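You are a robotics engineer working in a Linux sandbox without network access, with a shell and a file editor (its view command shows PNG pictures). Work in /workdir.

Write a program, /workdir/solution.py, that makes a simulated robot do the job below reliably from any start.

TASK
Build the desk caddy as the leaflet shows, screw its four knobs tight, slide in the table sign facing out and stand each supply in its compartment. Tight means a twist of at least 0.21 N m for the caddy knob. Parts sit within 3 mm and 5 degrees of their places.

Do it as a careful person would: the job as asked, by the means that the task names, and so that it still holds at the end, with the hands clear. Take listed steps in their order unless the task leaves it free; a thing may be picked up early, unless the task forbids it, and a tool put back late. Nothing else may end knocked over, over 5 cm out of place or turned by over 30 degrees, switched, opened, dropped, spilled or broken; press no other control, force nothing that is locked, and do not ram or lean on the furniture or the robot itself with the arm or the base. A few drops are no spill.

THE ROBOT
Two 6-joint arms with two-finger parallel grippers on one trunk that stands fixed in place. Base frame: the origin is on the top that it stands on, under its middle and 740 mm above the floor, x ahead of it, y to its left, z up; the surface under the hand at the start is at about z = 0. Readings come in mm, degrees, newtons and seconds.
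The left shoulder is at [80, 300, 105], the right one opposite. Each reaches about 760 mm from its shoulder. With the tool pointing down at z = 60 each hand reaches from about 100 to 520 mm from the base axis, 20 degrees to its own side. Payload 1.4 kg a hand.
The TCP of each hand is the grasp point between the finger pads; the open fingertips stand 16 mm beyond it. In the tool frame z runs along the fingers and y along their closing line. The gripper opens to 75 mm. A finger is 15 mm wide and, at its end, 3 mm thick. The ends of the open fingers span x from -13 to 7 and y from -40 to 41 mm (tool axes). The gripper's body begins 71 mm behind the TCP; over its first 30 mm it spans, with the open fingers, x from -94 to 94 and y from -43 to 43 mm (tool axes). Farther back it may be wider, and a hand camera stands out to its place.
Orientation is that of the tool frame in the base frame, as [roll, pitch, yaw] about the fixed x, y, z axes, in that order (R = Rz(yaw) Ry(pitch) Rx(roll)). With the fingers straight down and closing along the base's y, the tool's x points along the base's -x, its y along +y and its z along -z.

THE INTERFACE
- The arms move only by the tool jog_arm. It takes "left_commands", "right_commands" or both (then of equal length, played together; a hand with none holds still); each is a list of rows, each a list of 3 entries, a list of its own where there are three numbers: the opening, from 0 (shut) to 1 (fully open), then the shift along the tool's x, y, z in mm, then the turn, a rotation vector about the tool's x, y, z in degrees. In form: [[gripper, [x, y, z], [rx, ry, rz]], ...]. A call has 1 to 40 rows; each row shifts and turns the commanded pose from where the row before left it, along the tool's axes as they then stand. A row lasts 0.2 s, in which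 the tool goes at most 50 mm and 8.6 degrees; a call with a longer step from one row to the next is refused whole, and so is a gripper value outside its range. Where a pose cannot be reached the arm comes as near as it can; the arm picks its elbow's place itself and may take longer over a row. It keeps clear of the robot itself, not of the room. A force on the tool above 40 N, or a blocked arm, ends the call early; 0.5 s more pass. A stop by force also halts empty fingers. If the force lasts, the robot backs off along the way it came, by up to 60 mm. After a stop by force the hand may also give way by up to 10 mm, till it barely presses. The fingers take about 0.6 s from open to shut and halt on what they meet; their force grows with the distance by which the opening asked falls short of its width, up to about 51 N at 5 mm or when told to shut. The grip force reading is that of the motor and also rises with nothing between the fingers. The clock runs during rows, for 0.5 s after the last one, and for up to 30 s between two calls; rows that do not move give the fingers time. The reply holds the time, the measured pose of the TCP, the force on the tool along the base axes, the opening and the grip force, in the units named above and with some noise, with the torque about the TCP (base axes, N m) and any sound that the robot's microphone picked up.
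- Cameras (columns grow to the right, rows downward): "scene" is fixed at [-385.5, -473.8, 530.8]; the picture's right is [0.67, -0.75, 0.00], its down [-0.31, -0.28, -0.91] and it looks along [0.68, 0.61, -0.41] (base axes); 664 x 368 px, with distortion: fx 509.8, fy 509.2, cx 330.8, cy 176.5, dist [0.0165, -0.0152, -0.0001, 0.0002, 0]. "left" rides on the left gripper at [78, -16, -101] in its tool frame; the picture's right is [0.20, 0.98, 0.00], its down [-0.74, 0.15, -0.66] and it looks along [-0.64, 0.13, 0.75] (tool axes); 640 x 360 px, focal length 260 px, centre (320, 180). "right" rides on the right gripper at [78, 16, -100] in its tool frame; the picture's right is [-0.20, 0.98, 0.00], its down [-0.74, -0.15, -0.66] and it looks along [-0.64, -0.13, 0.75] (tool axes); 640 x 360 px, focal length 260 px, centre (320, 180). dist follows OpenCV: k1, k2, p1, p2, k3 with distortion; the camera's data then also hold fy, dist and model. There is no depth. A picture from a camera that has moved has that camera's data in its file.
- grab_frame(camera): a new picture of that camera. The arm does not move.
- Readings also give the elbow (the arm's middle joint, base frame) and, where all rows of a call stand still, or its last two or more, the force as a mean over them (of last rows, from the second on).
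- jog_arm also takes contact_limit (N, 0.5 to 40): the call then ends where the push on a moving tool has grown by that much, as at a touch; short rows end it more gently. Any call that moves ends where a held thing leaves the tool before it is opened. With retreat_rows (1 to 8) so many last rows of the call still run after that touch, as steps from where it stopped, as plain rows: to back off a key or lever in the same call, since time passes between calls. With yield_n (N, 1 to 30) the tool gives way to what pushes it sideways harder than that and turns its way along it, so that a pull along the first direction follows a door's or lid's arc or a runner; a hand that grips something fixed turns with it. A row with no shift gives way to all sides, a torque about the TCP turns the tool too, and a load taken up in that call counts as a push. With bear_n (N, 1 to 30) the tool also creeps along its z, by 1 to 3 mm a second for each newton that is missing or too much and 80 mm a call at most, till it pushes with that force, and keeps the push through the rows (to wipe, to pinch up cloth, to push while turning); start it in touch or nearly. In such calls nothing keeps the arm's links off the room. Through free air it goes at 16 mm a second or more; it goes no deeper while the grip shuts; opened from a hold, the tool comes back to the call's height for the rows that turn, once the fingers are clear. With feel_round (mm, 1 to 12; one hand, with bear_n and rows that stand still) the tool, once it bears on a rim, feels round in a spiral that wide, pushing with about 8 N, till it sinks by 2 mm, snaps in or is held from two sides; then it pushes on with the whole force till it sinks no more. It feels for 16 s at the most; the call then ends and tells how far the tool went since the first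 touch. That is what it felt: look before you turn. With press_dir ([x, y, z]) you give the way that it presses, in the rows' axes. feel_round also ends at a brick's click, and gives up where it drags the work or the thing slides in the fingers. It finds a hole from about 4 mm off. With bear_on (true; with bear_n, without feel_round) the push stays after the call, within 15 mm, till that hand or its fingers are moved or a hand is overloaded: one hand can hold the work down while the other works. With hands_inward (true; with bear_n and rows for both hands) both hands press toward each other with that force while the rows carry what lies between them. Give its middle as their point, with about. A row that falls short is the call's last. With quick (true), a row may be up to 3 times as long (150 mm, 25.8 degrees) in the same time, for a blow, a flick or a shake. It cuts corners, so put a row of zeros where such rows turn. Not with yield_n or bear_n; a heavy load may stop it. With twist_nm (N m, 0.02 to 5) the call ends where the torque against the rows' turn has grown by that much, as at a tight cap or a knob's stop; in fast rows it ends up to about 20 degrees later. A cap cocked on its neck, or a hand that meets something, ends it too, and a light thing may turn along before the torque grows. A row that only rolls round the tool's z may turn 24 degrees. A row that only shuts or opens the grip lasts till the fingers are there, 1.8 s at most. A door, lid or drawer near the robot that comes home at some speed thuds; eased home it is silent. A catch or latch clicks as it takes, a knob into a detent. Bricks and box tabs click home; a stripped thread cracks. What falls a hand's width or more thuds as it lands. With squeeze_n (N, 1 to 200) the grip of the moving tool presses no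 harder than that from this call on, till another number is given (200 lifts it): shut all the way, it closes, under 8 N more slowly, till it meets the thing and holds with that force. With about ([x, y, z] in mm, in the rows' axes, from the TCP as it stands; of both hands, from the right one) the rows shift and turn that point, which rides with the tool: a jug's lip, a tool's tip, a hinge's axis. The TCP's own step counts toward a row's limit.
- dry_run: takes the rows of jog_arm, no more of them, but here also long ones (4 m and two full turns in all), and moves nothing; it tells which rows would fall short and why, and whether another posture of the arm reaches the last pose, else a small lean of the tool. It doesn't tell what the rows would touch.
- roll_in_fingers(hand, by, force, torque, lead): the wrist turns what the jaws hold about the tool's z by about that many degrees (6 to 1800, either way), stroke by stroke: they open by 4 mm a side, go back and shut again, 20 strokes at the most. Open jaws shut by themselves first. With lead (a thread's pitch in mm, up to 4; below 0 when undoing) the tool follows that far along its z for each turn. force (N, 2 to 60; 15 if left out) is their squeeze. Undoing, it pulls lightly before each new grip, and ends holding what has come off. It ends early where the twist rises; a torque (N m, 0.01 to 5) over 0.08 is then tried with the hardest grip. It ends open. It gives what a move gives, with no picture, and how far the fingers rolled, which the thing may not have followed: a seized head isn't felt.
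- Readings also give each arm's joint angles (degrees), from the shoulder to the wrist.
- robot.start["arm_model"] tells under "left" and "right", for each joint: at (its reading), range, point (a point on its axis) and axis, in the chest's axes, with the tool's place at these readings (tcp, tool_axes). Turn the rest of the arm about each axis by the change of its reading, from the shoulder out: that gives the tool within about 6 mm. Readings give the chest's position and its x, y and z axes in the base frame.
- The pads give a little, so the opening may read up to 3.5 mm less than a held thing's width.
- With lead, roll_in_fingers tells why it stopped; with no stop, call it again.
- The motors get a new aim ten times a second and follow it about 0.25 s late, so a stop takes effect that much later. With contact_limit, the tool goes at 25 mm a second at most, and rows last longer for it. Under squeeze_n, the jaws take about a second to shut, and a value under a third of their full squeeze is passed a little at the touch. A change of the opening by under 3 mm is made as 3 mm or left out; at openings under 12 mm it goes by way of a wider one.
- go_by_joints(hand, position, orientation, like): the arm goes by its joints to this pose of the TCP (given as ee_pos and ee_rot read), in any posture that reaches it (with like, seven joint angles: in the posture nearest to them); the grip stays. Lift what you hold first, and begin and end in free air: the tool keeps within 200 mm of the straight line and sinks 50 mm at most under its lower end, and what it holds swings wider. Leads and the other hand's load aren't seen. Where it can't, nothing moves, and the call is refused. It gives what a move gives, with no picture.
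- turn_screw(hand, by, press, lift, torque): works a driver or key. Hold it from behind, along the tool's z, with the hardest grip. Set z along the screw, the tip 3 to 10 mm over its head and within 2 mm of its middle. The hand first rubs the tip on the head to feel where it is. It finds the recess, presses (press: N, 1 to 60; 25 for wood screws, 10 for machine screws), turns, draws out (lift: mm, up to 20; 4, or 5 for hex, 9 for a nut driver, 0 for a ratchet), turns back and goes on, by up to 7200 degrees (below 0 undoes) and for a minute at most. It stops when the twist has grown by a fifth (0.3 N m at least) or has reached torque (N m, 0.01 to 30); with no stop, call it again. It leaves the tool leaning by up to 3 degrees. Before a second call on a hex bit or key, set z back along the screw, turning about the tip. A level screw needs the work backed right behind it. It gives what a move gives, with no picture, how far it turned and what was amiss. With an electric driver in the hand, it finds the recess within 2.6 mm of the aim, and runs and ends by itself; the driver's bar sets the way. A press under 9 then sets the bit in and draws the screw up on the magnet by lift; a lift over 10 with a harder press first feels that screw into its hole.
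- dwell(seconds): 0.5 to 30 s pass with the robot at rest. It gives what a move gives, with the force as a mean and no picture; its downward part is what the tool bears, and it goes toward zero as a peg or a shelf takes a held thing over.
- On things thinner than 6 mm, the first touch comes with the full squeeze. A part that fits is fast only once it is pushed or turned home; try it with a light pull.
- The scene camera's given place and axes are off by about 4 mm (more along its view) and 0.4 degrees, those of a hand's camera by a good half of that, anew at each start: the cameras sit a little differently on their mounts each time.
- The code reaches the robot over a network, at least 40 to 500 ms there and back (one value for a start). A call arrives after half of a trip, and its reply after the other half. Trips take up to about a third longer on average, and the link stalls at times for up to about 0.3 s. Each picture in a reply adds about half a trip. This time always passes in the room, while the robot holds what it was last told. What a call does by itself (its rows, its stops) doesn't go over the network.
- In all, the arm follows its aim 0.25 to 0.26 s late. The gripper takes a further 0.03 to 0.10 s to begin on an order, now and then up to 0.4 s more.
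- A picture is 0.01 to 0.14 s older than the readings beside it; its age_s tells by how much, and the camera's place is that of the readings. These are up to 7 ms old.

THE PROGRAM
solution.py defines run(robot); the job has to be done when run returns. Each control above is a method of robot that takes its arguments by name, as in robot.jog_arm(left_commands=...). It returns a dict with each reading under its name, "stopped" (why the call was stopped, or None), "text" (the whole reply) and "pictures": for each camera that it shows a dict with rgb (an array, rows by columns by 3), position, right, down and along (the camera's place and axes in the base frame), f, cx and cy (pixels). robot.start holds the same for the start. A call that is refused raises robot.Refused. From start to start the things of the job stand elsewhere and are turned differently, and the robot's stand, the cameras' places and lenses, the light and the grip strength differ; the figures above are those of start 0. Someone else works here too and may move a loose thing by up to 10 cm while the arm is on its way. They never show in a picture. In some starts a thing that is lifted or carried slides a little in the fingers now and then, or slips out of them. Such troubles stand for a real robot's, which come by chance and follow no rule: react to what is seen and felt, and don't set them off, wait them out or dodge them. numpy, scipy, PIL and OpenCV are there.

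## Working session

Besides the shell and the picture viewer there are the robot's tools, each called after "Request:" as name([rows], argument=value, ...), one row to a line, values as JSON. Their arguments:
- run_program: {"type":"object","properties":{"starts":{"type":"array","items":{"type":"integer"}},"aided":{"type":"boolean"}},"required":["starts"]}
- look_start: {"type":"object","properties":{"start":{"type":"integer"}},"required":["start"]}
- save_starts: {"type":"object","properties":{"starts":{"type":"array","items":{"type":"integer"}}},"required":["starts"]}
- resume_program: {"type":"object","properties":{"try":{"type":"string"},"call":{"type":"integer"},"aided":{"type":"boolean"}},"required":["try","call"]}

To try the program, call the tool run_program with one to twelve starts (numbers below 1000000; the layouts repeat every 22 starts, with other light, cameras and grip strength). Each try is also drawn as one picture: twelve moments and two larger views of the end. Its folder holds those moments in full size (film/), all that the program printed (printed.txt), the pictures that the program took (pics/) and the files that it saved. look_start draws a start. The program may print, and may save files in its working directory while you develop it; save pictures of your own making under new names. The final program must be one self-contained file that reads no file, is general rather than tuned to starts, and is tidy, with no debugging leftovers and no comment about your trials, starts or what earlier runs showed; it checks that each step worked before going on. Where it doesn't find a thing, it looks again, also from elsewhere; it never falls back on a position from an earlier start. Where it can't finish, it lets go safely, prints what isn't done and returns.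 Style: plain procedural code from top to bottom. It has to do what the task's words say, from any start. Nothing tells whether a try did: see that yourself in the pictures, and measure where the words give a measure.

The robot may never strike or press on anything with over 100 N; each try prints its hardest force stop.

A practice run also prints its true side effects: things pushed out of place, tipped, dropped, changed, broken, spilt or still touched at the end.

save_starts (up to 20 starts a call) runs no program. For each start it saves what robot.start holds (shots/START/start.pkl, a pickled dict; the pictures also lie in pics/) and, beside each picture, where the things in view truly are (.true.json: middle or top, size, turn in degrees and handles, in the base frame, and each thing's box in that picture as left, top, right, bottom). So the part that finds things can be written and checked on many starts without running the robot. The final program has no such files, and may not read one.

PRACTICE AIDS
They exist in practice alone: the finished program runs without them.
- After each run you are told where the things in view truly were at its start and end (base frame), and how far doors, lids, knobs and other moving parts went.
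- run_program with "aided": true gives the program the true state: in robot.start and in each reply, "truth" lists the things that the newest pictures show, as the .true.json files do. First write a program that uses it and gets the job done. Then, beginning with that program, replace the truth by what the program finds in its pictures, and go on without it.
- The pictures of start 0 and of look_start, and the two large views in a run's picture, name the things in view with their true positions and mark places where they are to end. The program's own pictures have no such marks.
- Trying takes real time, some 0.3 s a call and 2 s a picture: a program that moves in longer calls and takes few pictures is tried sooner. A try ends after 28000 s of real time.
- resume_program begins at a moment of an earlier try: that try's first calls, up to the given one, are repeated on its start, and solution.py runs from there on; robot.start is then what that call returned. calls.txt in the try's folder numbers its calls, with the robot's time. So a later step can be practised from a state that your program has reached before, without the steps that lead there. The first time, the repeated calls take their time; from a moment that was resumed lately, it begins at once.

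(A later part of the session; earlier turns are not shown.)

```bash
cd /workdir && cat src/a_geometry.py src/b_models.py src/bb_kinds.py
```

```text
"""Builds the desk caddy: posts, walls, dividers, knobs, table sign and supplies.

Lengths are in mm, angles in degrees, poses are 4 x 4 matrices. Everything that is known about the
robot and the table is kept in one dict, `job`.
"""
import cv2
import numpy as np
from scipy import ndimage
from scipy.optimize import least_squares
from scipy.spatial import ConvexHull, KDTree
from scipy.spatial.transform import Rotation

# ---------------------------------------------------------------- poses

X, Y, Z = 0, 1, 2
DOWN = np.diag([-1.0, 1.0, -1.0])


def spin(axis, degrees):
    """Rotation matrices about one of the three axes."""
    a = np.radians(degrees)
    i, j = (axis + 1) % 3, (axis + 2) % 3
    R = np.zeros(np.shape(a) + (3, 3))
    R[..., axis, axis] = 1
    R[..., i, i] = R[..., j, j] = np.cos(a)
    R[..., j, i], R[..., i, j] = np.sin(a), -np.sin(a)
    return R


def pose(place=(0, 0, 0), R=np.eye(3)):
    T = np.zeros(np.broadcast_shapes(np.shape(place)[:-1], R.shape[:-2]) + (4, 4))
    T[..., :3, :3], T[..., :3, 3], T[..., 3, 3] = R, place, 1
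    return T


def upright(x, y, z=0.0, yaw=0.0):
    return pose([x, y, z], spin(Z, yaw))


def inv(T):
    R = np.swapaxes(T[..., :3, :3], -1, -2)
    return pose(-np.einsum("...ij,...j->...i", R, T[..., :3, 3]), R)


def apply(T, points):
    return points @ np.swapaxes(T[..., :3, :3], -1, -2) + (T[:3, 3] if T.ndim == 2 else T[..., None, :3, 3])


def raised(T, height):
    return pose([0, 0, height]) @ T


def turned(T, degrees):
    """T turned about the vertical through its origin."""
    return pose(T[..., :3, 3], spin(Z, np.array(degrees, float)) @ T[..., :3, :3])


def yaw_of(T):
    return np.degrees(np.arctan2(T[1, 0], T[0, 0]))


def levelled(T, rest):
    """The pose nearest to T in which a thing rests on the table as it does in the pose rest."""
    return pose(T[:3, 3] * [1, 1, 0]) @ turned(rest, yaw_of(T @ inv(rest)))


def wrap(degrees, period=360):
    return (degrees + period / 2) % period - period / 2


def nudge(T, step):
    """T moved in its own axes by three shifts and a rotation vector."""
    return T @ pose(step[:3], Rotation.from_rotvec(step[3:], degrees=True).as_matrix())


def offset(A, B):
    """The step that nudges A to B."""
    D = inv(A) @ B
    return np.concatenate([D[..., :3, 3], Rotation.from_matrix(D[..., :3, :3]).as_rotvec(degrees=True)], -1)


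def between(A, B, count):
    """Poses on the straight way from A to B, without A."""
    return np.array([nudge(A, offset(A, B) * k / count) for k in range(1, count + 1)])


def ramp(x, zero, one):
    return np.clip((x - zero) / (one - zero), 0, 1)


def band(x, a, b, c, d):
    return np.minimum(ramp(x, a, b), ramp(x, d, c))


# ---------------------------------------------------------------- the arms' kinematics

SIDE = {"left": 1, "right": -1}
LOWEST = np.array([-148, -88, 16, -88, 2, -118.0])
HIGHEST = np.array([173, 118, 147, 88, 178, 118.0])
UPPER_ARM, FOREARM, FOREARM_BEND, WRIST_LINK, SHOULDER_OUT = 264.0, 252.24, 13.76, 74.0, 20.0
WRIST_IN_TOOL = np.array([-44.0, 0.0, -166.3])


def arm_root(hand):
    return np.array([60.0, 300.0 * SIDE[hand], 105.0])


def arm_chain(hand, q):
    """Shoulder, elbow and the two wrist joints at the joint angles q, and the tool's pose."""
    q = np.moveaxis(np.asarray(q, float), -1, 0)
    swing, pitch = spin(Z, -SIDE[hand] * q[0]), q[1] + q[2] + q[3] - 180
    joints = [arm_root(hand) + SHOULDER_OUT * swing[..., X]]
    for length, angle in ((UPPER_ARM, q[1]), (FOREARM, q[1] + q[2] - FOREARM_BEND), (-WRIST_LINK, pitch)):
        joints.append(joints[-1] + length * (swing @ spin(Y, angle))[..., Z])
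    R = swing @ spin(Y, pitch) @ spin(X, SIDE[hand] * (q[4] - 90)) @ spin(Z, SIDE[hand] * q[5]) @ DOWN
    return joints, pose(joints[-1] - R @ WRIST_IN_TOOL, R)


def tool_at(hand, q):
    return arm_chain(hand, q)[1]


def joints_for(hand, T):
    """Joint angles for the tool pose T; not a number where it is too far away."""
    wrist = T[..., :3, 3] + T[..., :3, :3] @ WRIST_IN_TOOL - arm_root(hand)
    swing = np.degrees(np.arctan2(wrist[..., Y], wrist[..., X]))
    M = spin(Z, -swing) @ T[..., :3, :3] @ DOWN
    pitch = np.arctan2(M[..., 0, 2], M[..., 2, 2])
    lean = np.degrees(np.arcsin(np.clip(-M[..., 1, 2], -1, 1)))
    roll = np.degrees(np.arctan2(M[..., 1, 0], M[..., 1, 1]))
    out = np.hypot(wrist[..., X], wrist[..., Y]) - SHOULDER_OUT + WRIST_LINK * np.sin(pitch)
    up = wrist[..., Z] + WRIST_LINK * np.cos(pitch)
    cosine = (out ** 2 + up ** 2 - UPPER_ARM ** 2 - FOREARM ** 2) / (2 * UPPER_ARM * FOREARM)
    bend = np.arccos(np.where(np.abs(cosine) <= 1, cosine, np.nan))
    shoulder = np.degrees(np.arctan2(out, up) - np.arctan2(FOREARM * np.sin(bend), UPPER_ARM + FOREARM * cosine))
    elbow = np.degrees(bend) + FOREARM_BEND
    s = SIDE[hand]
    return np.stack([-s * swing, shoulder, elbow, 180 + np.degrees(pitch) - shoulder - elbow, 90 + s * lean, s * roll], -1)


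def joint_room(q):
    """Degrees left to the nearest joint limit."""
    return np.nan_to_num(np.minimum(q - LOWEST, HIGHEST - q).min(-1), nan=-999)


# ---------------------------------------------------------------- shapes of the things

TABLE, WOOD, BROWN, RED, YELLOW, GREEN, BLUE, TEAL, WHITE, ORANGE, PURPLE, BLACK, OTHER = range(13)


def make_model(boxes=(), cylinders=(), hulls=(), lines=(), step=2.5):
    """A shape with points along its edges.

    Boxes are (x0, x1, y0, y1, z0, z1, colour), upright cylinders (x, y, radius, z0, z1, colour),
    hulls are corner lists of black convex pieces, and lines are further edges (from, to).
    """
    boxes, cylinders = np.array(boxes, float).reshape(-1, 7), np.array(cylinders, float).reshape(-1, 6)
    low, high = np.minimum(boxes[:, 0:6:2], boxes[:, 1:6:2]), np.maximum(boxes[:, 0:6:2], boxes[:, 1:6:2])
    points, directions, unit = [np.zeros((0, 3))], [np.zeros((0, 3))], np.eye(3)
    for lo, hi in zip(low, high):
        for i in np.flatnonzero(hi - lo >= 2):
            j, k = (i + 1) % 3, (i + 2) % 3
            around = 0.01 * np.array([a * unit[j] + b * unit[k] for a in (-1, 1) for b in (-1, 1)])
            for u, v in ((lo[j], lo[k]), (lo[j], hi[k]), (hi[j], lo[k]), (hi[j], hi[k])):
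                p = spaced(lo[i], hi[i], step)[:, None] * unit[i] + u * unit[j] + v * unit[k]
                near = (p[:, None] + around)[:, :, None]
                filled = ((near > low) & (near < high)).all(3).any(2).sum(1)
                p = p[(filled == 1) | ((filled == 3) & ((hi - lo).min() > 0.5))]
                points.append(p)
                directions.append(np.tile(unit[i], (len(p), 1)))
    for x, y, radius, z0, z1, _ in cylinders:
        rim = spin(Z, spaced(0, 360, min(30, np.degrees(step / radius))))
        for z in (z0, z1) if z1 - z0 > 0.5 else (z1,):
            points.append([x, y, z] + radius * rim[..., X])
            directions.append(rim[..., Y])
    for a, b in np.array(lines, float):
        length = np.linalg.norm(b - a)
        points.append(a + spaced(0, 1, step / length)[:, None] * (b - a))
        directions.append(np.tile((b - a) / length, (len(points[-1]), 1)))
    points = np.vstack(points)
    return dict(boxes=boxes, low=low, high=high, cylinders=cylinders, step=step,
                hulls=[ConvexHull(corners).equations for corners in hulls],
                colours=np.r_[boxes[:, 6], cylinders[:, 5], [BLACK] * len(hulls)].astype(int),
                points=points, directions=np.vstack(directions), bounds=(points.min(0), points.max(0)))


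def spaced(start, end, step):
    count = max(4, int((end - start) / step))
    return start + (np.arange(count) + 0.5) / count * (end - start)


def mirrored(boxes):
    return boxes + [(-b[1], -b[0]) + b[2:] for b in boxes]


def joined(parts):
    """One model from (model, pose) pairs that are turned by quarter turns only."""
    boxes, cylinders = [], []
    for model, T in parts:
        for lo, hi, colour in zip(apply(T, model["low"]), apply(T, model["high"]), model["colours"]):
            boxes.append([*np.c_[lo, hi].ravel().round(3), colour])
        for x, y, radius, z0, z1, colour in model["cylinders"]:
            cylinders.append([*apply(T, np.array([x, y, 0]))[:2], radius, z0 + T[2, 3], z1 + T[2, 3], colour])
    return make_model(boxes, cylinders, step=3.0)


def finger_model(width):
    """Both fingers at this opening and the gripper's body, in the tool frame."""
    tip, knee, shoulder = (7.06, 2.08, 13.37), (7.96, 6.43, -14.79), (9.02, 21.45, -53.51)
    end, far_knee, far_top = (2.97, 0, 17.01), (-9.22, 0, 10.79), (-44.91, 0, -40.53)
    lower = [tip, knee, end, far_knee, (7.06, 0, 13.4), (7.96, 0, -14.8), (-27, 0, -14.8), (-27, 3, -14.8)]
    upper = [knee, shoulder, far_top, (7.96, 0, -14.8), (-27, 0, -14.8), (14, 0, -68), (14, 26, -66), (-50, 0, -68)]
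    hulls, lines = [], []
    for s in (1, -1):
        flip, shift = np.array([1, s, 1]), np.array([0, s * width / 2, 0])
        hulls += [np.array(corners) * flip + shift for corners in (lower, upper)]
        lines += list(np.array([(tip, knee), (knee, shoulder), (far_knee, far_top)]) * flip + shift)
    hulls.append([(x, y, z) for x in (-60, 12) for y in (-36, 36) for z in (-110, -70)])
    return make_model(hulls=hulls, lines=lines)


STUD, FLOOR, POCKET_FLOOR, RIM, STUD_TOP = 54.0, 10.0, 6.6, 72.0, 80.0
CORNERS = [(-STUD, -STUD), (STUD, -STUD), (STUD, STUD), (-STUD, STUD)]
BASE = make_model(
    [(-70, 70, -70, 70, 0, POCKET_FLOOR, WOOD)]
    + [b + (POCKET_FLOOR, FLOOR, WOOD) for b in ((-70, 70, -41.5, 41.5), (-41.5, 41.5, -70, 70), (-70, 70, 66.5, 70),
                                                 (-70, 70, -70, -66.5), (66.5, 70, -70, 70), (-70, -66.5, -70, 70))]
    + [(-36, 36, -68.2, -58, FLOOR, FLOOR + 0.1, RED), (58, 68.2, -36, 36, FLOOR, FLOOR + 0.1, YELLOW),
       (-36, 36, 58, 68.2, FLOOR, FLOOR + 0.1, GREEN), (-68.2, -58, -36, 36, FLOOR, FLOOR + 0.1, BLUE)],
    [(x, y, radius, z0, z1, OTHER) for x, y in CORNERS for radius, z0, z1 in ((2.7, POCKET_FLOOR, 72), (2.9, 72, 79.6))],
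    step=3.0)
POST = make_model([(-12, 6, -12, 6, 0, 66, BROWN), (-12, 12, -12, -3, 0, 66, BROWN), (-12, -3, -12, 12, 0, 66, BROWN),
                   (3, 12, 3, 12, 0, 66, BROWN)], [(0, 0, 3.4, 66, 66.1, OTHER)], step=2.0)
SOLID_POST = make_model([(-12, 12, -12, 12, 0, 66, BROWN)])
WALL = {colour: make_model([(-47.5, 47.5, -2.5, 2.5, 0, 62, colour)] + mirrored([(2.5, 6.3, 2.5, 6.3, 0, 62, colour)]))
        for colour in (YELLOW, GREEN, BLUE)}
WALL[RED] = make_model([(-47.5, 47.5, -2.5, 2.5, 0, 62, RED), (-28.1, 28.1, -8.4, -2.5, 24, 28, RED)] + mirrored(
    [(2.5, 6.3, 2.5, 6.3, 0, 62, RED), (24.5, 28.1, -8.4, -2.5, 28, 62, RED), (20.6, 24.5, -8.4, -6.4, 28, 62, RED)]))
LOWER = make_model([(-51, 51, -2, 2, 0, 30, WHITE)] + mirrored([(2.5, 51, -2, 2, 30, 60, WHITE)]))
UPPER = make_model([(-51, 51, -2, 2, 30, 60, TEAL)] + mirrored([(2.5, 51, -2, 2, 0, 30, TEAL)]))
SIGN = make_model([(-24, 24, -1.4, 1.5, 0, 50, WOOD), (-23, 23, -1.5, -1.4, 1, 37, WHITE), (-23, 23, -1.5, -1.4, 37, 49, BLACK)], step=2.0)
KNOB = make_model(cylinders=[(0, 0, 13.8, 0, 11, BLACK), (0, 0, 11.5, 11, 14.3, BLACK)], step=2.0)
CRAYONS = make_model(cylinders=[(0, 0, 20.2, 0, 84, ORANGE), (0, 0, 20.5, 84, 102, ORANGE)])
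STICK = make_model(cylinders=[(0, 0, 14.6, 0, 12.5, WHITE), (0, 0, 15, 12.5, 110, PURPLE)])
PENCILS = make_model(cylinders=[(0, 0, 17.2, 0, 94, BLACK), (0, 0, 17.5, 94, 112, BLACK)])
BOTTLE = make_model(cylinders=[(0, 0, 19, 0, 15.7, WHITE), (0, 0, 19, 15.7, 67.5, TEAL), (0, 0, 19, 67.5, 90.4, WHITE),
                               (0, 0, 9, 90.4, 100.6, WHITE), (0, 0, 10.5, 100.6, 110.4, TEAL), (0, 0, 3, 110.4, 130, TEAL)])


# ---------------------------------------------------------------- the parts and supplies

def grasp_at(point, yaw=0, tilt=0, back=0):
    """The tool's pose in a thing's frame, with the middle of the pads at this point or back from it."""
    return pose(point, spin(Z, yaw) @ spin(Y, -tilt) @ DOWN) @ pose([2, 0, -back])


def grasps_round(height, step):
    return [grasp_at([0, 0, height], yaw, tilt, 7 * (tilt > 40)) for yaw in range(0, 360, step) for tilt in (-15, 0, 15, 30, 45, 60, 70)]


def grasps_across(height, xs=(0,), y=0, centred=False):
    """Grasps by the faces of a plate; a centred one has the fingers' broad part in the middle, not their pads."""
    return [upright(x, y, 0, yaw) @ grasp_at([(0.32 * tilt - 9.9) * centred, 0, height], 0, tilt)
            for x in xs for yaw in (0, 180) for tilt in ((10, 20, 30) if centred else (-15, 0, 10, 20, 30))]


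def kind(name, model, marks, grasps, thickness, seats, entry, count=1, look_alike=1,
         rack=False, handles=(), squeeze=200, steepest=35, swing=(), release=0):
    """What is known about one kind of thing.

    marks are points inside it, and look_alike counts the turns at which it looks much the same.
    seats are its places in the caddy; it begins to go in at entry above them and is let go at release.
    There the hand may tilt by steepest and must be able to turn by swing.
    handles are grasps by which it can move the caddy once it is built in.
    """
    return dict(name=name, model=model, marks=np.array(marks, float), colours=set(model["colours"]) - {OTHER},
                grasps=np.array(grasps), thickness=thickness, seats=np.array(seats), entry=entry, count=count,
                signs=np.zeros(look_alike), rack=rack, rests=[pose([0, 0, RACK_FLOOR * rack])], handles=np.array(handles),
                squeeze=squeeze, steepest=steepest, swing=swing, release=release,
                standoff=model["bounds"][1][Z] - grasps[0][Z, 3] + 42)


def rack_of(plate):
    """The part of a rack in which this plate stands."""
    reach = plate["model"]["bounds"][1][X] + 8
    return dict(model=make_model([(-reach, reach, -14, 14, -RACK_FLOOR, 13, BROWN)], step=20), pose=plate["pose"])


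def plate_marks(middle=44):
    return [(0, 0, middle)] + [(x, 0, z) for x in (-40, -15, 15, 40) for z in (36, 52)]


def wall_kind(name, colour, turn, grasps):
    return kind(name + " wall", WALL[colour], plate_marks(), grasps, 8.8, [upright(0, 0, 0, turn) @ upright(0, -STUD, FLOOR)],
                62.6, look_alike=2, rack=True, handles=grasps_across(56, (-24, 24), centred=True) if colour != RED else ())


def supply_kind(name, model, height, x, y):
    return kind(name, model, [(0, 0, z) for z in (55, 25, 40, 80, 95)], grasps_round(height, 15),
                2 * model["cylinders"][:, 2].max(), [upright(x, y, FLOOR, turn) for turn in range(0, 360, 15)], 62, squeeze=15)


RACK_FLOOR = 5.0
RACK_MARKS = [(x, y, 4) for x in (-22, 0, 22) for y in (-8, 8)]
POSTS = [kind("post", POST, [(0, 0, z) for z in (45, 30, 56)] + [(x, y, 50) for x in (-8, 8) for y in (-8, 8)],
              grasps_round(56, 90), 24, [upright(x, y, POCKET_FLOOR, 90 * k) for k, (x, y) in enumerate(CORNERS)], 73.5,
              count=4, look_alike=4, handles=grasps_round(56, 90))]
WALLS = [wall_kind("red", RED, 0, grasps_across(53.5, y=2.2, centred=True))] + [
    wall_kind(name, colour, turn, grasps_across(46, y=2.2)) for name, colour, turn in
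    (("yellow", YELLOW, 90), ("green", GREEN, 180), ("blue", BLUE, 270))]
LOWERS = [kind("lower divider", LOWER, plate_marks(24), grasps_across(44), 4,
               [upright(0, 0, FLOOR, turn) for turn in (0, 180)], 62, rack=True)]
UPPERS = [kind("upper divider", UPPER, plate_marks(), grasps_across(50, (-25, 25), centred=True), 4,
               [upright(0, 0, FLOOR, turn) for turn in (90, 270)], 62, rack=True)]
KNOBS = [kind("knob", KNOB, [(0, 0, 8)] + [(x, y, 7) for x in (-6, 6) for y in (-6, 6)],
              [grasp_at([0, 0, 8], yaw, tilt, 12) @ pose([-2, 0, 0]) for yaw in range(0, 360, 15) for tilt in (0, 20, 40)], 27.6,
              [upright(x, y, RIM + 0.6, turn) for x, y in CORNERS for turn in range(0, 360, 15)], 7.4,
              count=4, steepest=5, swing=(-50, -100))]
SIGNS = [kind("table sign", SIGN, [(x, 0, z) for x in (0, -17, 17) for z in (42, 28)],
              [grasp_at([0, 0, 34], yaw, tilt, 17) @ pose([-4, 0, 0]) for yaw in (0, 180) for tilt in (-15, 0, 15, 30)], 3,
              [upright(0, -58.45, 38)], 34.3, look_alike=2, rack=True, release=4)]
SUPPLIES = [supply_kind("glue bottle", BOTTLE, 82, 25, 25),
            supply_kind("crayon tube", CRAYONS, 88, -25, -25),
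            supply_kind("glue stick", STICK, 95, 25, -25),
            supply_kind("pencil tube", PENCILS, 98, -25, 25)]
STEPS = [POSTS, WALLS, LOWERS, UPPERS, KNOBS, SIGNS] + [[supply] for supply in SUPPLIES]
KINDS = SUPPLIES + WALLS + UPPERS + LOWERS + SIGNS + POSTS + KNOBS
```

```bash
cd /workdir && cat src/c_vision.py src/d_motion.py
```

```text
# ---------------------------------------------------------------- pictures

USUAL_TINT = np.array([-0.13, -0.11, 5.05])


def log_colours(rgb):
    """Red and blue against green, and the brightness, on a logarithmic scale."""
    log = np.log(cv2.GaussianBlur(rgb.astype(np.float32), (0, 0), 0.8) + 6)
    return np.stack([log[..., 0] - log[..., 1], log[..., 2] - log[..., 1], log.max(2)])


def colour_maps(rgb, tint):
    """For each colour, how much each pixel looks like it; tint is how the table looks to this camera."""
    a, b, light = log_colours(rgb) - np.float32(tint - USUAL_TINT * [1, 1, 0])[:, None, None]
    table = (np.hypot(a - USUAL_TINT[0], b - USUAL_TINT[1]) < 0.05) & (light > -0.7)
    if table.mean() > 0.03:
        light = light - np.median(light[table])
    like = np.zeros((OTHER + 1,) + a.shape, np.float16)
    like[TABLE] = band(a, -0.3, -0.22, -0.08, -0.03) * band(b, -0.36, -0.26, -0.03, 0.05) * ramp(light, -1.1, -0.8)
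    like[WOOD] = band(a, 0.0, 0.07, 0.22, 0.32) * band(b, -0.75, -0.55, -0.2, -0.12) * ramp(light, -1.0, -0.7)
    like[BROWN] = band(a, 0.1, 0.22, 0.5, 0.62) * band(b, -0.95, -0.8, -0.24, -0.15)
    like[RED] = ramp(a, 0.45, 0.65) * ramp(b + 0.6 * a, -0.1, 0.15)
    like[YELLOW] = band(a, -0.1, 0.0, 0.32, 0.42) * ramp(b, -0.62, -0.85)
    like[GREEN] = ramp(a, -0.25, -0.42) * ramp(b, -0.25, -0.42)
    like[BLUE] = ramp(b, 0.15, 0.35) * ramp(a, 0.02, -0.1)
    like[TEAL] = ramp(a, -0.28, -0.42) * band(b, -0.28, -0.18, 0.1, 0.2)
    like[WHITE] = band(a, -0.08, -0.04, 0.05, 0.09) * band(b, -0.2, -0.14, 0.06, 0.12) * ramp(light, -0.6, -0.35)
    like[ORANGE] = ramp(a, 0.4, 0.52) * ramp(b + 0.6 * a, -0.15, -0.35)
    like[PURPLE] = ramp(a, 0.08, 0.2) * ramp(b, 0.2, 0.35)
    like[BLACK] = band(b, -0.32, -0.22, 0.12, 0.2) * np.maximum(band(a, -0.14, -0.07, 0.1, 0.18) * ramp(light, -0.45, -0.75),
                                                                band(a, -0.28, -0.2, 0.16, 0.24) * ramp(light, -1.05, -1.3))
    return like


def project(view, points):
    local = apply(inv(view["camera"]), points)
    return view["focal"] * local[..., :2] / np.maximum(local[..., 2:], 1) + view["centre"]


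def rays(view, pixels):
    flat = (pixels - view["centre"]) / view["focal"]
    return np.concatenate([flat, np.ones(pixels.shape[:-1] + (1,))], -1) @ view["camera"][:3, :3].T


def inside(view, pixels):
    return ((pixels > 3) & (pixels < np.array(view["rgb"].shape[1::-1]) - 4)).all(-1)


def nearest_pixels(view, points):
    """Rows and columns at which these points appear."""
    return tuple(np.clip(project(view, points).round()[..., ::-1], 0, np.array(view["rgb"].shape[:2]) - 1).astype(int).T)


def sample(image, pixels):
    image, pixels = np.asarray(image, np.float32), pixels.astype(np.float32)
    return cv2.remap(image, pixels[..., 0], pixels[..., 1], cv2.INTER_LINEAR, borderMode=cv2.BORDER_REPLICATE)


# ---------------------------------------------------------------- fitting shapes to pictures

def cast(bodies, eye, directions):
    """The nearest hit along each ray: how far along, on which body, and its colour."""
    count = len(directions)
    far, who, colour = np.full(count, 1e9), np.full(count, -1), np.full(count, -1)
    for n, body in enumerate(bodies):
        model, start = body["model"], apply(inv(body["pose"]), eye)
        d = directions @ body["pose"][:3, :3]
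        d = np.where(np.abs(d) < 1e-9, 1e-9, d)
        enter = np.full((count, len(model["low"])), -1e9)
        leave = -enter
        for i in range(3):
            u, v = np.outer(1 / d[:, i], model["low"][:, i] - start[i]), np.outer(1 / d[:, i], model["high"][:, i] - start[i])
            enter, leave = np.maximum(enter, np.minimum(u, v)), np.minimum(leave, np.maximum(u, v))
        round_ones = model["cylinders"]
        to_axis, flat = round_ones[:, :2] - start[:2], (d[:, :2] ** 2).sum(1)[:, None]
        middle = d[:, :2] @ to_axis.T / flat
        half = np.sqrt(np.maximum(middle ** 2 - ((to_axis ** 2).sum(1) - (round_ones[:, 2] - 0.03) ** 2) / flat, 0))
        u, v = np.outer(1 / d[:, Z], round_ones[:, 3] - start[Z]), np.outer(1 / d[:, Z], round_ones[:, 4] - start[Z])
        enter = np.c_[enter, np.maximum(middle - half, np.minimum(u, v))]
        leave = np.c_[leave, np.minimum(middle + half, np.maximum(u, v))]
        for planes in model["hulls"]:
            rate = d @ planes[:, :3].T + 1e-12
            at = -(planes[:, :3] @ start + planes[:, 3]) / rate
            enter = np.c_[enter, np.where(rate < 0, at, -1e9).max(1)]
            leave = np.c_[leave, np.where(rate > 0, at, 1e9).min(1)]
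        hits = np.where((enter < leave) & (enter > 0), enter, 1e9)
        first, nearest = hits.argmin(1), hits.min(1)
        nearer = nearest < far
        far[nearer], who[nearer], colour[nearer] = nearest[nearer], n, model["colours"][first[nearer]]
    return far, who, colour


def visible_edges(view, bodies):
    """Edge points of the first body that can be seen, their normals in the picture and the colours beside them."""
    model, T, eye = bodies[0]["model"], bodies[0]["pose"], view["camera"][:3, 3]
    points, directions = [model["points"]], [model["directions"]]
    for x, y, radius, z0, z1, _ in model["cylinders"]:
        dx, dy = apply(inv(T), eye)[:2] - (x, y)
        if np.hypot(dx, dy) > 1.2 * radius and z1 - z0 >= 2:
            heights = spaced(z0, z1, model["step"])[:, None] * [0, 0, 1]
            for a in np.arctan2(dy, dx) + np.arccos(radius / np.hypot(dx, dy)) * np.array([1, -1]):
                points.append([x + radius * np.cos(a), y + radius * np.sin(a), 0] + heights)
                directions.append(np.tile([0, 0, 1.0], (len(heights), 1)))
    points, directions = np.vstack(points), np.vstack(directions)
    world = apply(T, points)
    seen = inside(view, project(view, world)) & ((world - eye) @ view["camera"][:3, Z] > 20)
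    seen[seen] = cast(bodies, eye, world[seen] - eye)[0] > 0.997
    points, pixels = points[seen], project(view, world[seen])
    along = project(view, apply(T, points + 0.1 * directions[seen])) - pixels
    normals = along[:, ::-1] * [-1, 1] / (np.linalg.norm(along, axis=1)[:, None] + 1e-9)
    sides = np.array([cast(bodies, eye, rays(view, pixels + s * normals))[2] for s in (-1.2, 1.2)]).T
    return dict(points=points, normals=normals, sides=sides)


def fall_along(profiles):
    """By how much each row falls from three values to the next three."""
    mean = (profiles[:, :-2] + profiles[:, 1:-1] + profiles[:, 2:]) / 3
    return mean[:, :-3] - mean[:, 3:]


def match_by_colour(view, pixels, edges, reach):
    """For each edge point, where along its normal the expected colours change, and how clearly."""
    steps, sides = np.arange(-reach - 3, reach + 3.01), edges["sides"]
    lines = pixels[:, None] + steps[:, None] * edges["normals"][:, None]
    profile, used = np.zeros(lines.shape[:2]), np.zeros(len(pixels))
    for colour in set(np.unique(sides)) - {-1, OTHER}:
        for side, sign in ((0, 1), (1, -1)):
            chosen = (sides[:, side] == colour) & (sides[:, 1 - side] != colour)
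            if chosen.any():
                profile[chosen] += sign * sample(view["like"][colour], lines[chosen])
                used[chosen] += 1
    contrast = np.linalg.norm(fall_along(np.log(sample(view["rgb"], lines) + 6)), axis=2)
    change, steps = fall_along(profile) / np.maximum(used, 1)[:, None] * ramp(contrast, 0.06, 0.18), (steps[5:] + steps[:-5]) / 2
    best = (change * np.exp(-0.5 * (steps / (1.3 * reach)) ** 2)).argmax(1)
    return steps[best], ramp(change[np.arange(len(best)), best], 0.35, 0.7)


def match_by_contrast(view, pixels, edges, reach):
    """For each edge point, where along its normal the nearest clear edge lies, to a fraction of a pixel."""
    steps, normals = np.arange(-reach - 1.5, reach + 1.51, 0.5), edges["normals"]
    lines = pixels[:, None] + steps[:, None] * normals[:, None]
    profile = sum(sample(view["rgb"], lines + k * (normals[:, ::-1] * [1, -1])[:, None]) for k in (-1, 0, 1)) / 3
    change, steps = np.linalg.norm(profile[:, 3:] - profile[:, :-3], axis=2), (steps[3:] + steps[:-3]) / 2
    peaks = (change[:, 1:-1] >= change[:, 2:]) & (change[:, 1:-1] > change[:, :-2])
    best = (peaks * change[:, 1:-1] * np.exp(-0.5 * (steps[1:-1] / (0.7 * reach)) ** 2)).argmax(1)
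    rows = np.arange(len(best))
    before, top, after = (change[rows, best + k] for k in range(3))
    at = steps[best + 1] + 0.25 * (before - after) / np.minimum(before - 2 * top + after, -1e-6)
    return np.clip(at, -reach, reach), peaks[rows, best] * ramp(top, 6, 30)


ROUGH_TO_FINE = [(match_by_colour, 9), (match_by_colour, 5), (match_by_colour, 3),
                 (match_by_contrast, 2.5), (match_by_contrast, 1.5), (match_by_contrast, 1.5)]


def fit(view, bodies, leeway, expected=None, stages=ROUGH_TO_FINE):
    """Moves the first body till its edges lie on those in the picture; returns the share that does.

    leeway tells how far the body may be from the expected pose, along and about its own axes.
    """
    body, pull, share = bodies[0], np.diag(1.0 / np.square(leeway)), 0.0
    expected = body["pose"] if expected is None else expected
    for match, reach in stages:
        edges = visible_edges(view, bodies)
        points, normals = edges["points"], edges["normals"]
        if len(points) < 8:
            return 0.0
        pixels = project(view, apply(body["pose"], points))
        shift, clarity = match(view, pixels, edges, reach)
        goal = pixels + shift[:, None] * normals
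        for cut in (2.0, 1.0, 0.6, 0.6):
            T = inv(view["camera"]) @ body["pose"]
            local = apply(T, points)
            misfit = ((goal - view["focal"] * local[:, :2] / local[:, 2:] - view["centre"]) * normals).sum(1)
            slope = np.c_[normals, -(normals * local[:, :2]).sum(1) / local[:, 2]] * view["focal"] / local[:, 2:] @ T[:3, :3]
            slope = np.c_[slope, np.radians(np.cross(points, slope))]
            weight = clarity * np.maximum(0, 1 - (misfit / (cut * reach)) ** 2) ** 2 / (0.4 * reach) ** 2
            step = np.linalg.solve(slope.T @ (slope * weight[:, None]) + pull,
                                   slope.T @ (weight * misfit) - pull @ offset(expected, body["pose"]))
            body["pose"] = nudge(body["pose"], step)
        outline = edges["sides"][:, 0] != edges["sides"][:, 1]
        share = ((clarity > 0.2) & (np.abs(misfit) < 0.8))[outline].sum() / max(outline.sum(), 8)
    return share


def outline_scores(view, bodies, poses, blur=3):
    """For each of these poses of the first body, how well the colours change across its outline."""
    edges = visible_edges(view, bodies)
    chosen = np.flatnonzero(edges["sides"][:, 0] != edges["sides"][:, 1])
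    chosen = chosen[::1 + len(chosen) // 150]
    scores = np.zeros(len(poses))
    if len(chosen) < 8:
        return scores
    pixels = project(view, apply(poses, edges["points"][chosen]))
    normals, sides = edges["normals"][chosen], edges["sides"][chosen]
    for colour in set(np.unique(sides)) - {OTHER}:
        image = cv2.GaussianBlur(view["like"][max(colour, TABLE)].astype(np.float32), (0, 0), blur)
        for side, sign in ((0, -1), (1, 1)):
            k = sides[:, side] == colour
            if k.any():
                across = sign * blur * normals[k]
                scores += (sample(image, pixels[:, k] + across) - sample(image, pixels[:, k] - across)).sum(1)
    return scores / len(chosen)


def shifted(T, span, step, turns=(0,)):
    """Poses on a level grid round T, each with these turns."""
    grid = np.arange(-span, span + 1e-6, step)
    shifts = pose(np.array([(x, y, 0) for x in grid for y in grid]))
    return (shifts[:, None] @ turned(T, turns)).reshape(-1, 4, 4)


def colour_share(view, bodies):
    """How much the visible part of the first body has the colours that it should have."""
    pixels = project(view, apply(bodies[0]["pose"], bodies[0]["model"]["points"]))
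    (u0, v0), (u1, v1) = pixels.min(0), pixels.max(0)
    grid = np.stack(np.meshgrid(np.linspace(u0, u1, 30), np.linspace(v0, v1, 30)), -1).reshape(-1, 2)
    grid = grid[inside(view, grid)]
    _, who, colour = cast(bodies, view["camera"][:3, 3], rays(view, grid))
    mine = (who == 0) & (colour != OTHER)
    columns, rows = grid[mine].round().astype(int).T
    return view["like"][colour[mine], rows, columns].sum(dtype=float) / max(mine.sum(), 20)


# ---------------------------------------------------------------- where the hands really are

def read_pose(reading, hand):
    return pose(reading[hand + "_ee_pos"], Rotation.from_euler("xyz", reading[hand + "_ee_rot"], degrees=True).as_matrix())


def motor_joints(job, hand):
    return joints_for(hand, read_pose(job["reading"], hand))


def true_pose(job, hand, q=None):
    """The fingers' real pose at these motor readings, or at the present ones."""
    error = job["error"][hand]
    return pose(error[6:]) @ tool_at(hand, (motor_joints(job, hand) if q is None else q) + error[:6])


def joints_to_reach(job, hand, T):
    """The motor readings at which the fingers really have the pose T."""
    error = job["error"][hand]
    return joints_for(hand, pose(-error[6:]) @ T) - error[:6]


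def other(hand):
    return "left" if hand == "right" else "right"


# ---------------------------------------------------------------- keeping clear

FINGER_BALLS = np.array([(3, 1.5, 13, 3), (-5, 1.5, 7, 3), (4, 2.5, 2, 4), (-15, 2, 0, 4), (2, 3, -12, 6), (-24, 2, -12, 6),
                         (0, 6, -28, 9), (-37, 4, -28, 8), (0, 10, -47, 13), (-52, 6, -50, 12), (2, 13, -60, 14)])
BODY_BALLS = np.array([(x, y, -90, 24) for x in (-70, -38, -4) for y in (-20, 20)] + [(-44, 0, -125, 45), (40, 0, -112, 16)])
MAST_BALLS = np.array([(0, 0, 5, 52), (0, 0, 55, 38)] + [(-0.34 * (z - 60), 0, z, 28) for z in range(90, 620, 30)])
COLUMN_BALLS = np.array([(60, y, z, 42) for y in (-300, 300) for z in (15, 45, 75, 105)])
PARKED = np.array([-15, -30, 85, 75, 90, 0.0])
LEAFLET_SLOPE, LEAFLET_HEIGHT, WRIST_OFF_AXIS = 0.4, 290, 65
NEAREST_LEAFLET, NEAREST_WALL = 400, 570
OVER_EVERYTHING, OVER_CLUTTER = 145, 65


def arm_balls(job, hand, q, width):
    """Centres and radii of balls that cover the hand, and of balls that cover the arm's links."""
    error = job["error"][hand]
    joints, T = arm_chain(hand, q + error[:6])
    fingers = [FINGER_BALLS * [1, s, 1, 1] + [0, s * width / 2, 0, 0] for s in (1, -1)]
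    local = np.vstack(fingers + [BODY_BALLS, [[*apply(job["mount"][hand], np.array([0, 0, -10])), 28]]])
    links = joints[:1] + [a + (b - a) * k / count for a, b, count in zip(joints, joints[1:], (5, 5, 1)) for k in range(1, count + 1)]
    return (apply(T, local[:, :3]) + error[6:], local[:, 3]), (np.stack(links, -2) + error[6:], np.full(len(links), 44.0))


def gap_to_thing(thing, centres, radii):
    model, local = thing["model"], apply(inv(thing["pose"]), centres)[..., None, :]
    beyond = np.maximum(model["low"] - local, local - model["high"])
    round_ones = model["cylinders"]
    beside = np.linalg.norm(local[..., :2] - round_ones[:, :2], axis=-1) - round_ones[:, 2]
    over = np.maximum(round_ones[:, 3] - local[..., Z], local[..., Z] - round_ones[:, 4])
    gaps = [np.linalg.norm(np.maximum(d, 0), axis=-1) + np.minimum(d.max(-1), 0) for d in (beyond, np.stack([beside, over], -1))]
    return (np.concatenate(gaps, -1).min(-1) - radii).min(-1)


def gap_to_balls(centres, radii, other_centres, other_radii):
    distance = np.linalg.norm(centres[..., :, None, :] - other_centres[..., None, :, :], axis=-1)
    return (distance - radii[:, None] - other_radii).min((-1, -2))


def gap_to_room(job, centres, radii):
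    """Clearance from the leaflets that lean at the far side of the table and from the walls."""
    x, y, z = np.moveaxis(centres, -1, 0)
    front, (right, left) = np.interp(y, *job["far edge"]), job["side edges"]
    leaflet = np.maximum((front + LEAFLET_SLOPE * z - x) / np.hypot(1, LEAFLET_SLOPE), z - LEAFLET_HEIGHT)
    return (np.minimum.reduce([leaflet, job["back wall"] - x, left - y, y - right]) - radii).min(-1)


def gap_to_fixtures(job, centres, radii):
    """Clearance from the room and from the camera's mast."""
    return np.minimum(gap_to_room(job, centres, radii), gap_to_balls(centres, radii, MAST_BALLS[:, :3], MAST_BALLS[:, 3]))


def gap_to_things(job, centres, radii, ignore=None):
    """For each row of balls, the least gap to what stands on the table."""
    gap = np.full(len(centres), 999.0)
    for thing in standing_things(job) + job["racks"]:
        near = np.linalg.norm(centres - thing["pose"][:3, 3], axis=-1) - radii < 190
        rows, columns = near.any(1), near.any(0)
        if rows.any() and thing is not ignore:
            gap[rows] = np.minimum(gap[rows], gap_to_thing(thing, centres[rows][:, columns], radii[columns]))
    return gap


def clearance(job, hand, q, width, load=None, ignore=None):
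    """For each row of q, the least gap from the arm and its load to anything else, and their least height."""
    (centres, radii), (links, link_radii) = arm_balls(job, hand, q, width)
    if load:
        carried = apply(true_pose(job, hand, q) @ load["grip"], load["model"]["points"][::3])
        centres, radii = np.concatenate([centres, carried], -2), np.r_[radii, np.zeros(carried.shape[-2])]
    lowest = (centres[..., Z] - radii).min(-1)
    gaps = [gap_to_balls(centres, radii, COLUMN_BALLS[:, :3], COLUMN_BALLS[:, 3]),
            gap_to_balls(centres, radii, links[..., :5, :], link_radii[:5]),
            ((links[..., -1, :] - arm_root(hand)) * spin(Z, -SIDE[hand] * q[..., 0])[..., X]).sum(-1) - WRIST_OFF_AXIS]
    centres, radii = np.concatenate([centres, links], -2), np.r_[radii, link_radii]
    gaps += [gap_to_fixtures(job, centres, radii), gap_to_things(job, centres, radii, ignore)]
    for their_centres, their_radii in arm_balls(job, other(hand), PARKED, 75):
        gaps.append(gap_to_balls(centres, radii, their_centres[::2], their_radii[::2] + 20 * (their_centres[::2, Z] > 200)))
    return np.nan_to_num([np.min(gaps, 0), lowest], nan=-999)


def standing_things(job):
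    """What stands on the table by itself; parts that are built in belong to the caddy's shape."""
    return [t for t in job["things"] if t["state"] == "loose"]


# ---------------------------------------------------------------- moving

FRICTION_LAG = np.array([0.35, 0.55, 0.4, 0.55, 0.6, 0.35])


def drive(job, hand, path, rest=1, **options):
    """Leads the motors' aim through these joint angles, one row each, and lets the arm come to rest.

    Returns whether a twist that was asked for ended the move; any other stop is a mishap.
    """
    aims = np.vstack([job["aim"][hand], *path])
    poses, opening = tool_at(hand, aims), float(np.clip(job["opening"][hand] / 75, 0, 1))
    rows = [[opening, step[:3].tolist(), step[3:].tolist()] for step in map(offset, poses[:-1], poses[1:])]
    rows += [[opening, [0, 0, 0], [0, 0, 0]]] * rest
    for step in np.diff(aims, axis=0):
        job["play"][hand] = np.clip(job["play"][hand] + step, -FRICTION_LAG, FRICTION_LAG)
    for first in range(0, len(rows), 40):
        job["reading"] = job["robot"].jog_arm(**{hand + "_commands": rows[first:first + 40]}, **options)
        stop = job["reading"]["stopped"] or "out of reach" in job["reading"]["text"] and "a pose is out of reach"
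        if stop:
            job["aim"][hand] = motor_joints(job, hand)
            if "twist_nm" in options and ("twist" in stop or "torque" in stop):
                return True
            raise RuntimeError(stop.split(";")[0])
    job["aim"][hand] = aims[-1]
    return False


def joint_path(hand, start, end, mm=42, degrees=7.5):
    """Joint angles from start to end, in even steps no longer than given."""
    fine = tool_at(hand, np.linspace(start, end, 13))
    steps = offset(fine[:-1], fine[1:]) * 12
    count = max(np.linalg.norm(steps[:, :3], axis=1).max() / mm, np.linalg.norm(steps[:, 3:], axis=1).max() / degrees)
    return np.linspace(start, end, int(count) + 2)[1:]


def straight_path(job, hand, start, end, mm=30, degrees=6):
    """Motor angles that lead the fingers straight from one real pose to another."""
    step = offset(start, end)
    count = int(max(np.linalg.norm(step[:3]) / mm, np.linalg.norm(step[3:]) / degrees)) + 1
    return joints_to_reach(job, hand, between(start, end, count))


def move_straight(job, hand, goal, mm=30, degrees=6, **options):
    path = straight_path(job, hand, true_pose(job, hand, job["aim"][hand]), goal, mm, degrees)
    if joint_room(path).min() < 0.2:
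        raise RuntimeError("a pose is out of reach")
    drive(job, hand, path, **options)


def lifted(hand, q, height, inward):
    """A posture with the wrist higher and nearer to the arm's root; the hand tilts outward as far as it has to."""
    T = tool_at(hand, q)
    wrist = apply(T, WRIST_IN_TOOL)
    out = (wrist - arm_root(hand)) * [1, 1, 0]
    reach = np.linalg.norm(out)
    goal = wrist + [0, 0, height] - out / reach * min(inward, reach - 170)
    for tilt in range(0, 70, 5):
        R = Rotation.from_rotvec(np.cross(out / reach, [0, 0, 1]) * tilt, degrees=True).as_matrix() @ T[:3, :3]
        higher = joints_for(hand, pose(goal - R @ WRIST_IN_TOOL, R))
        if joint_room(higher) > min(1.0, joint_room(q)):
            return higher
    return q


def free_way(job, hand, start, end):
    """A path between two postures that keeps clear of everything and, away from its ends, well over the table; or None."""
    width, load = max(job["opening"][hand], job["reading"][hand + "_gripper_width"]), job["held"][hand]
    end_gaps, end_heights = clearance(job, hand, np.array([start, end]), width, load)
    for height, inward in ((0, 0), (40, 0), (80, 0), (130, 0), (80, 100), (180, 60), (130, 200), (220, 300)):
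        stops = [start, lifted(hand, start, height, inward), lifted(hand, end, height, inward), end] if height else [start, end]
        fine = np.vstack([joint_path(hand, a, b, 15, 5) for a, b in zip(stops, stops[1:])])
        from_ends = np.linalg.norm(tool_at(hand, fine)[:, None, :3, 3] - tool_at(hand, np.array([start, end]))[:, :3, 3], axis=2)
        gaps, heights = clearance(job, hand, fine, width, load)
        if ((gaps >= np.minimum(22, (end_gaps - 2 + 0.1 * from_ends).min(1))).all()
                and (heights >= np.minimum(job["floor"], (end_heights - 4 + 0.4 * from_ends).min(1))).all()):
            return np.vstack([joint_path(hand, a, b) for a, b in zip(stops, stops[1:])])
    return None


def travel_if_free(job, hand, q):
    """Takes the arm through free air to this posture, with the other one parked; tells whether there was a way."""
    path = free_way(job, hand, job["aim"][hand], q)
    if path is None:
        return False
    if job["at work"] == other(hand):
        park(job, other(hand))
    job["at work"] = hand
    drive(job, hand, path)
    now = motor_joints(job, hand)
    job["aim"][hand] = np.clip(job["aim"][hand], now - 2.5, now + 2.5)
    return True


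def travel(job, hand, q):
    if not travel_if_free(job, hand, q):
        raise RuntimeError("there is no free way")


def set_opening(job, hand, width, **options):
    job["opening"][hand] = width
    drive(job, hand, [], **options)


def park(job, hand):
    travel(job, hand, PARKED)
    job["at work"] = None


def usual_lag(lags):
    return np.mean([lag for lag, _ in lags[-4:]], 0)


def approach(job, hand, goal, lags, back):
    """Backs off and comes to the goal with every joint well under way in the direction that it will keep.

    The joints' friction then leaves much the same lag behind the aim each time; lags collects it.
    """
    q = joints_to_reach(job, hand, goal)
    run_up = joints_to_reach(job, hand, pose(back) @ goal) - q
    sense = lags[0][1] if lags else np.where(run_up < 0, -1, 1)
    q = q + (usual_lag(lags) if lags else -FRICTION_LAG * sense)
    away = q + sense * np.maximum(np.abs(run_up), 1.3)
    if not min(joint_room(q), joint_room(away)) > 0.2:
        raise RuntimeError("a pose is out of reach")
    drive(job, hand, np.vstack([joint_path(hand, job["aim"][hand], away, 25, 5), [away], joint_path(hand, away, q, 3, 1)]))
    lags.append((job["aim"][hand] - motor_joints(job, hand), sense))


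def settle(job, hand, goal, allowed):
    """Corrects the aim a little, across the joints' friction, till the fingers are this near to the goal."""
    for _ in range(5):
        miss = np.abs(offset(goal, true_pose(job, hand)))
        note("settle", offset(goal, true_pose(job, hand)))
        if (miss < allowed).all() or miss[:3].max() > 12:
            break
        move = joints_to_reach(job, hand, goal) - motor_joints(job, hand)
        slack = (FRICTION_LAG * np.sign(move) - job["play"][hand]) * (np.abs(move) > 0.12)
        drive(job, hand, joint_path(hand, job["aim"][hand], job["aim"][hand] + move + slack, 4, 3))
    if (np.abs(offset(goal, true_pose(job, hand))) > 2 * np.array(allowed)).any():
        raise RuntimeError("the hand does not come to its place")


def carry_on(job, hand, shift, mm=8, **options):
    """Moves the aim straight on by this shift in the room's axes."""
    start = true_pose(job, hand, job["aim"][hand])
    move_straight(job, hand, pose(shift) @ start, mm, **options)
```

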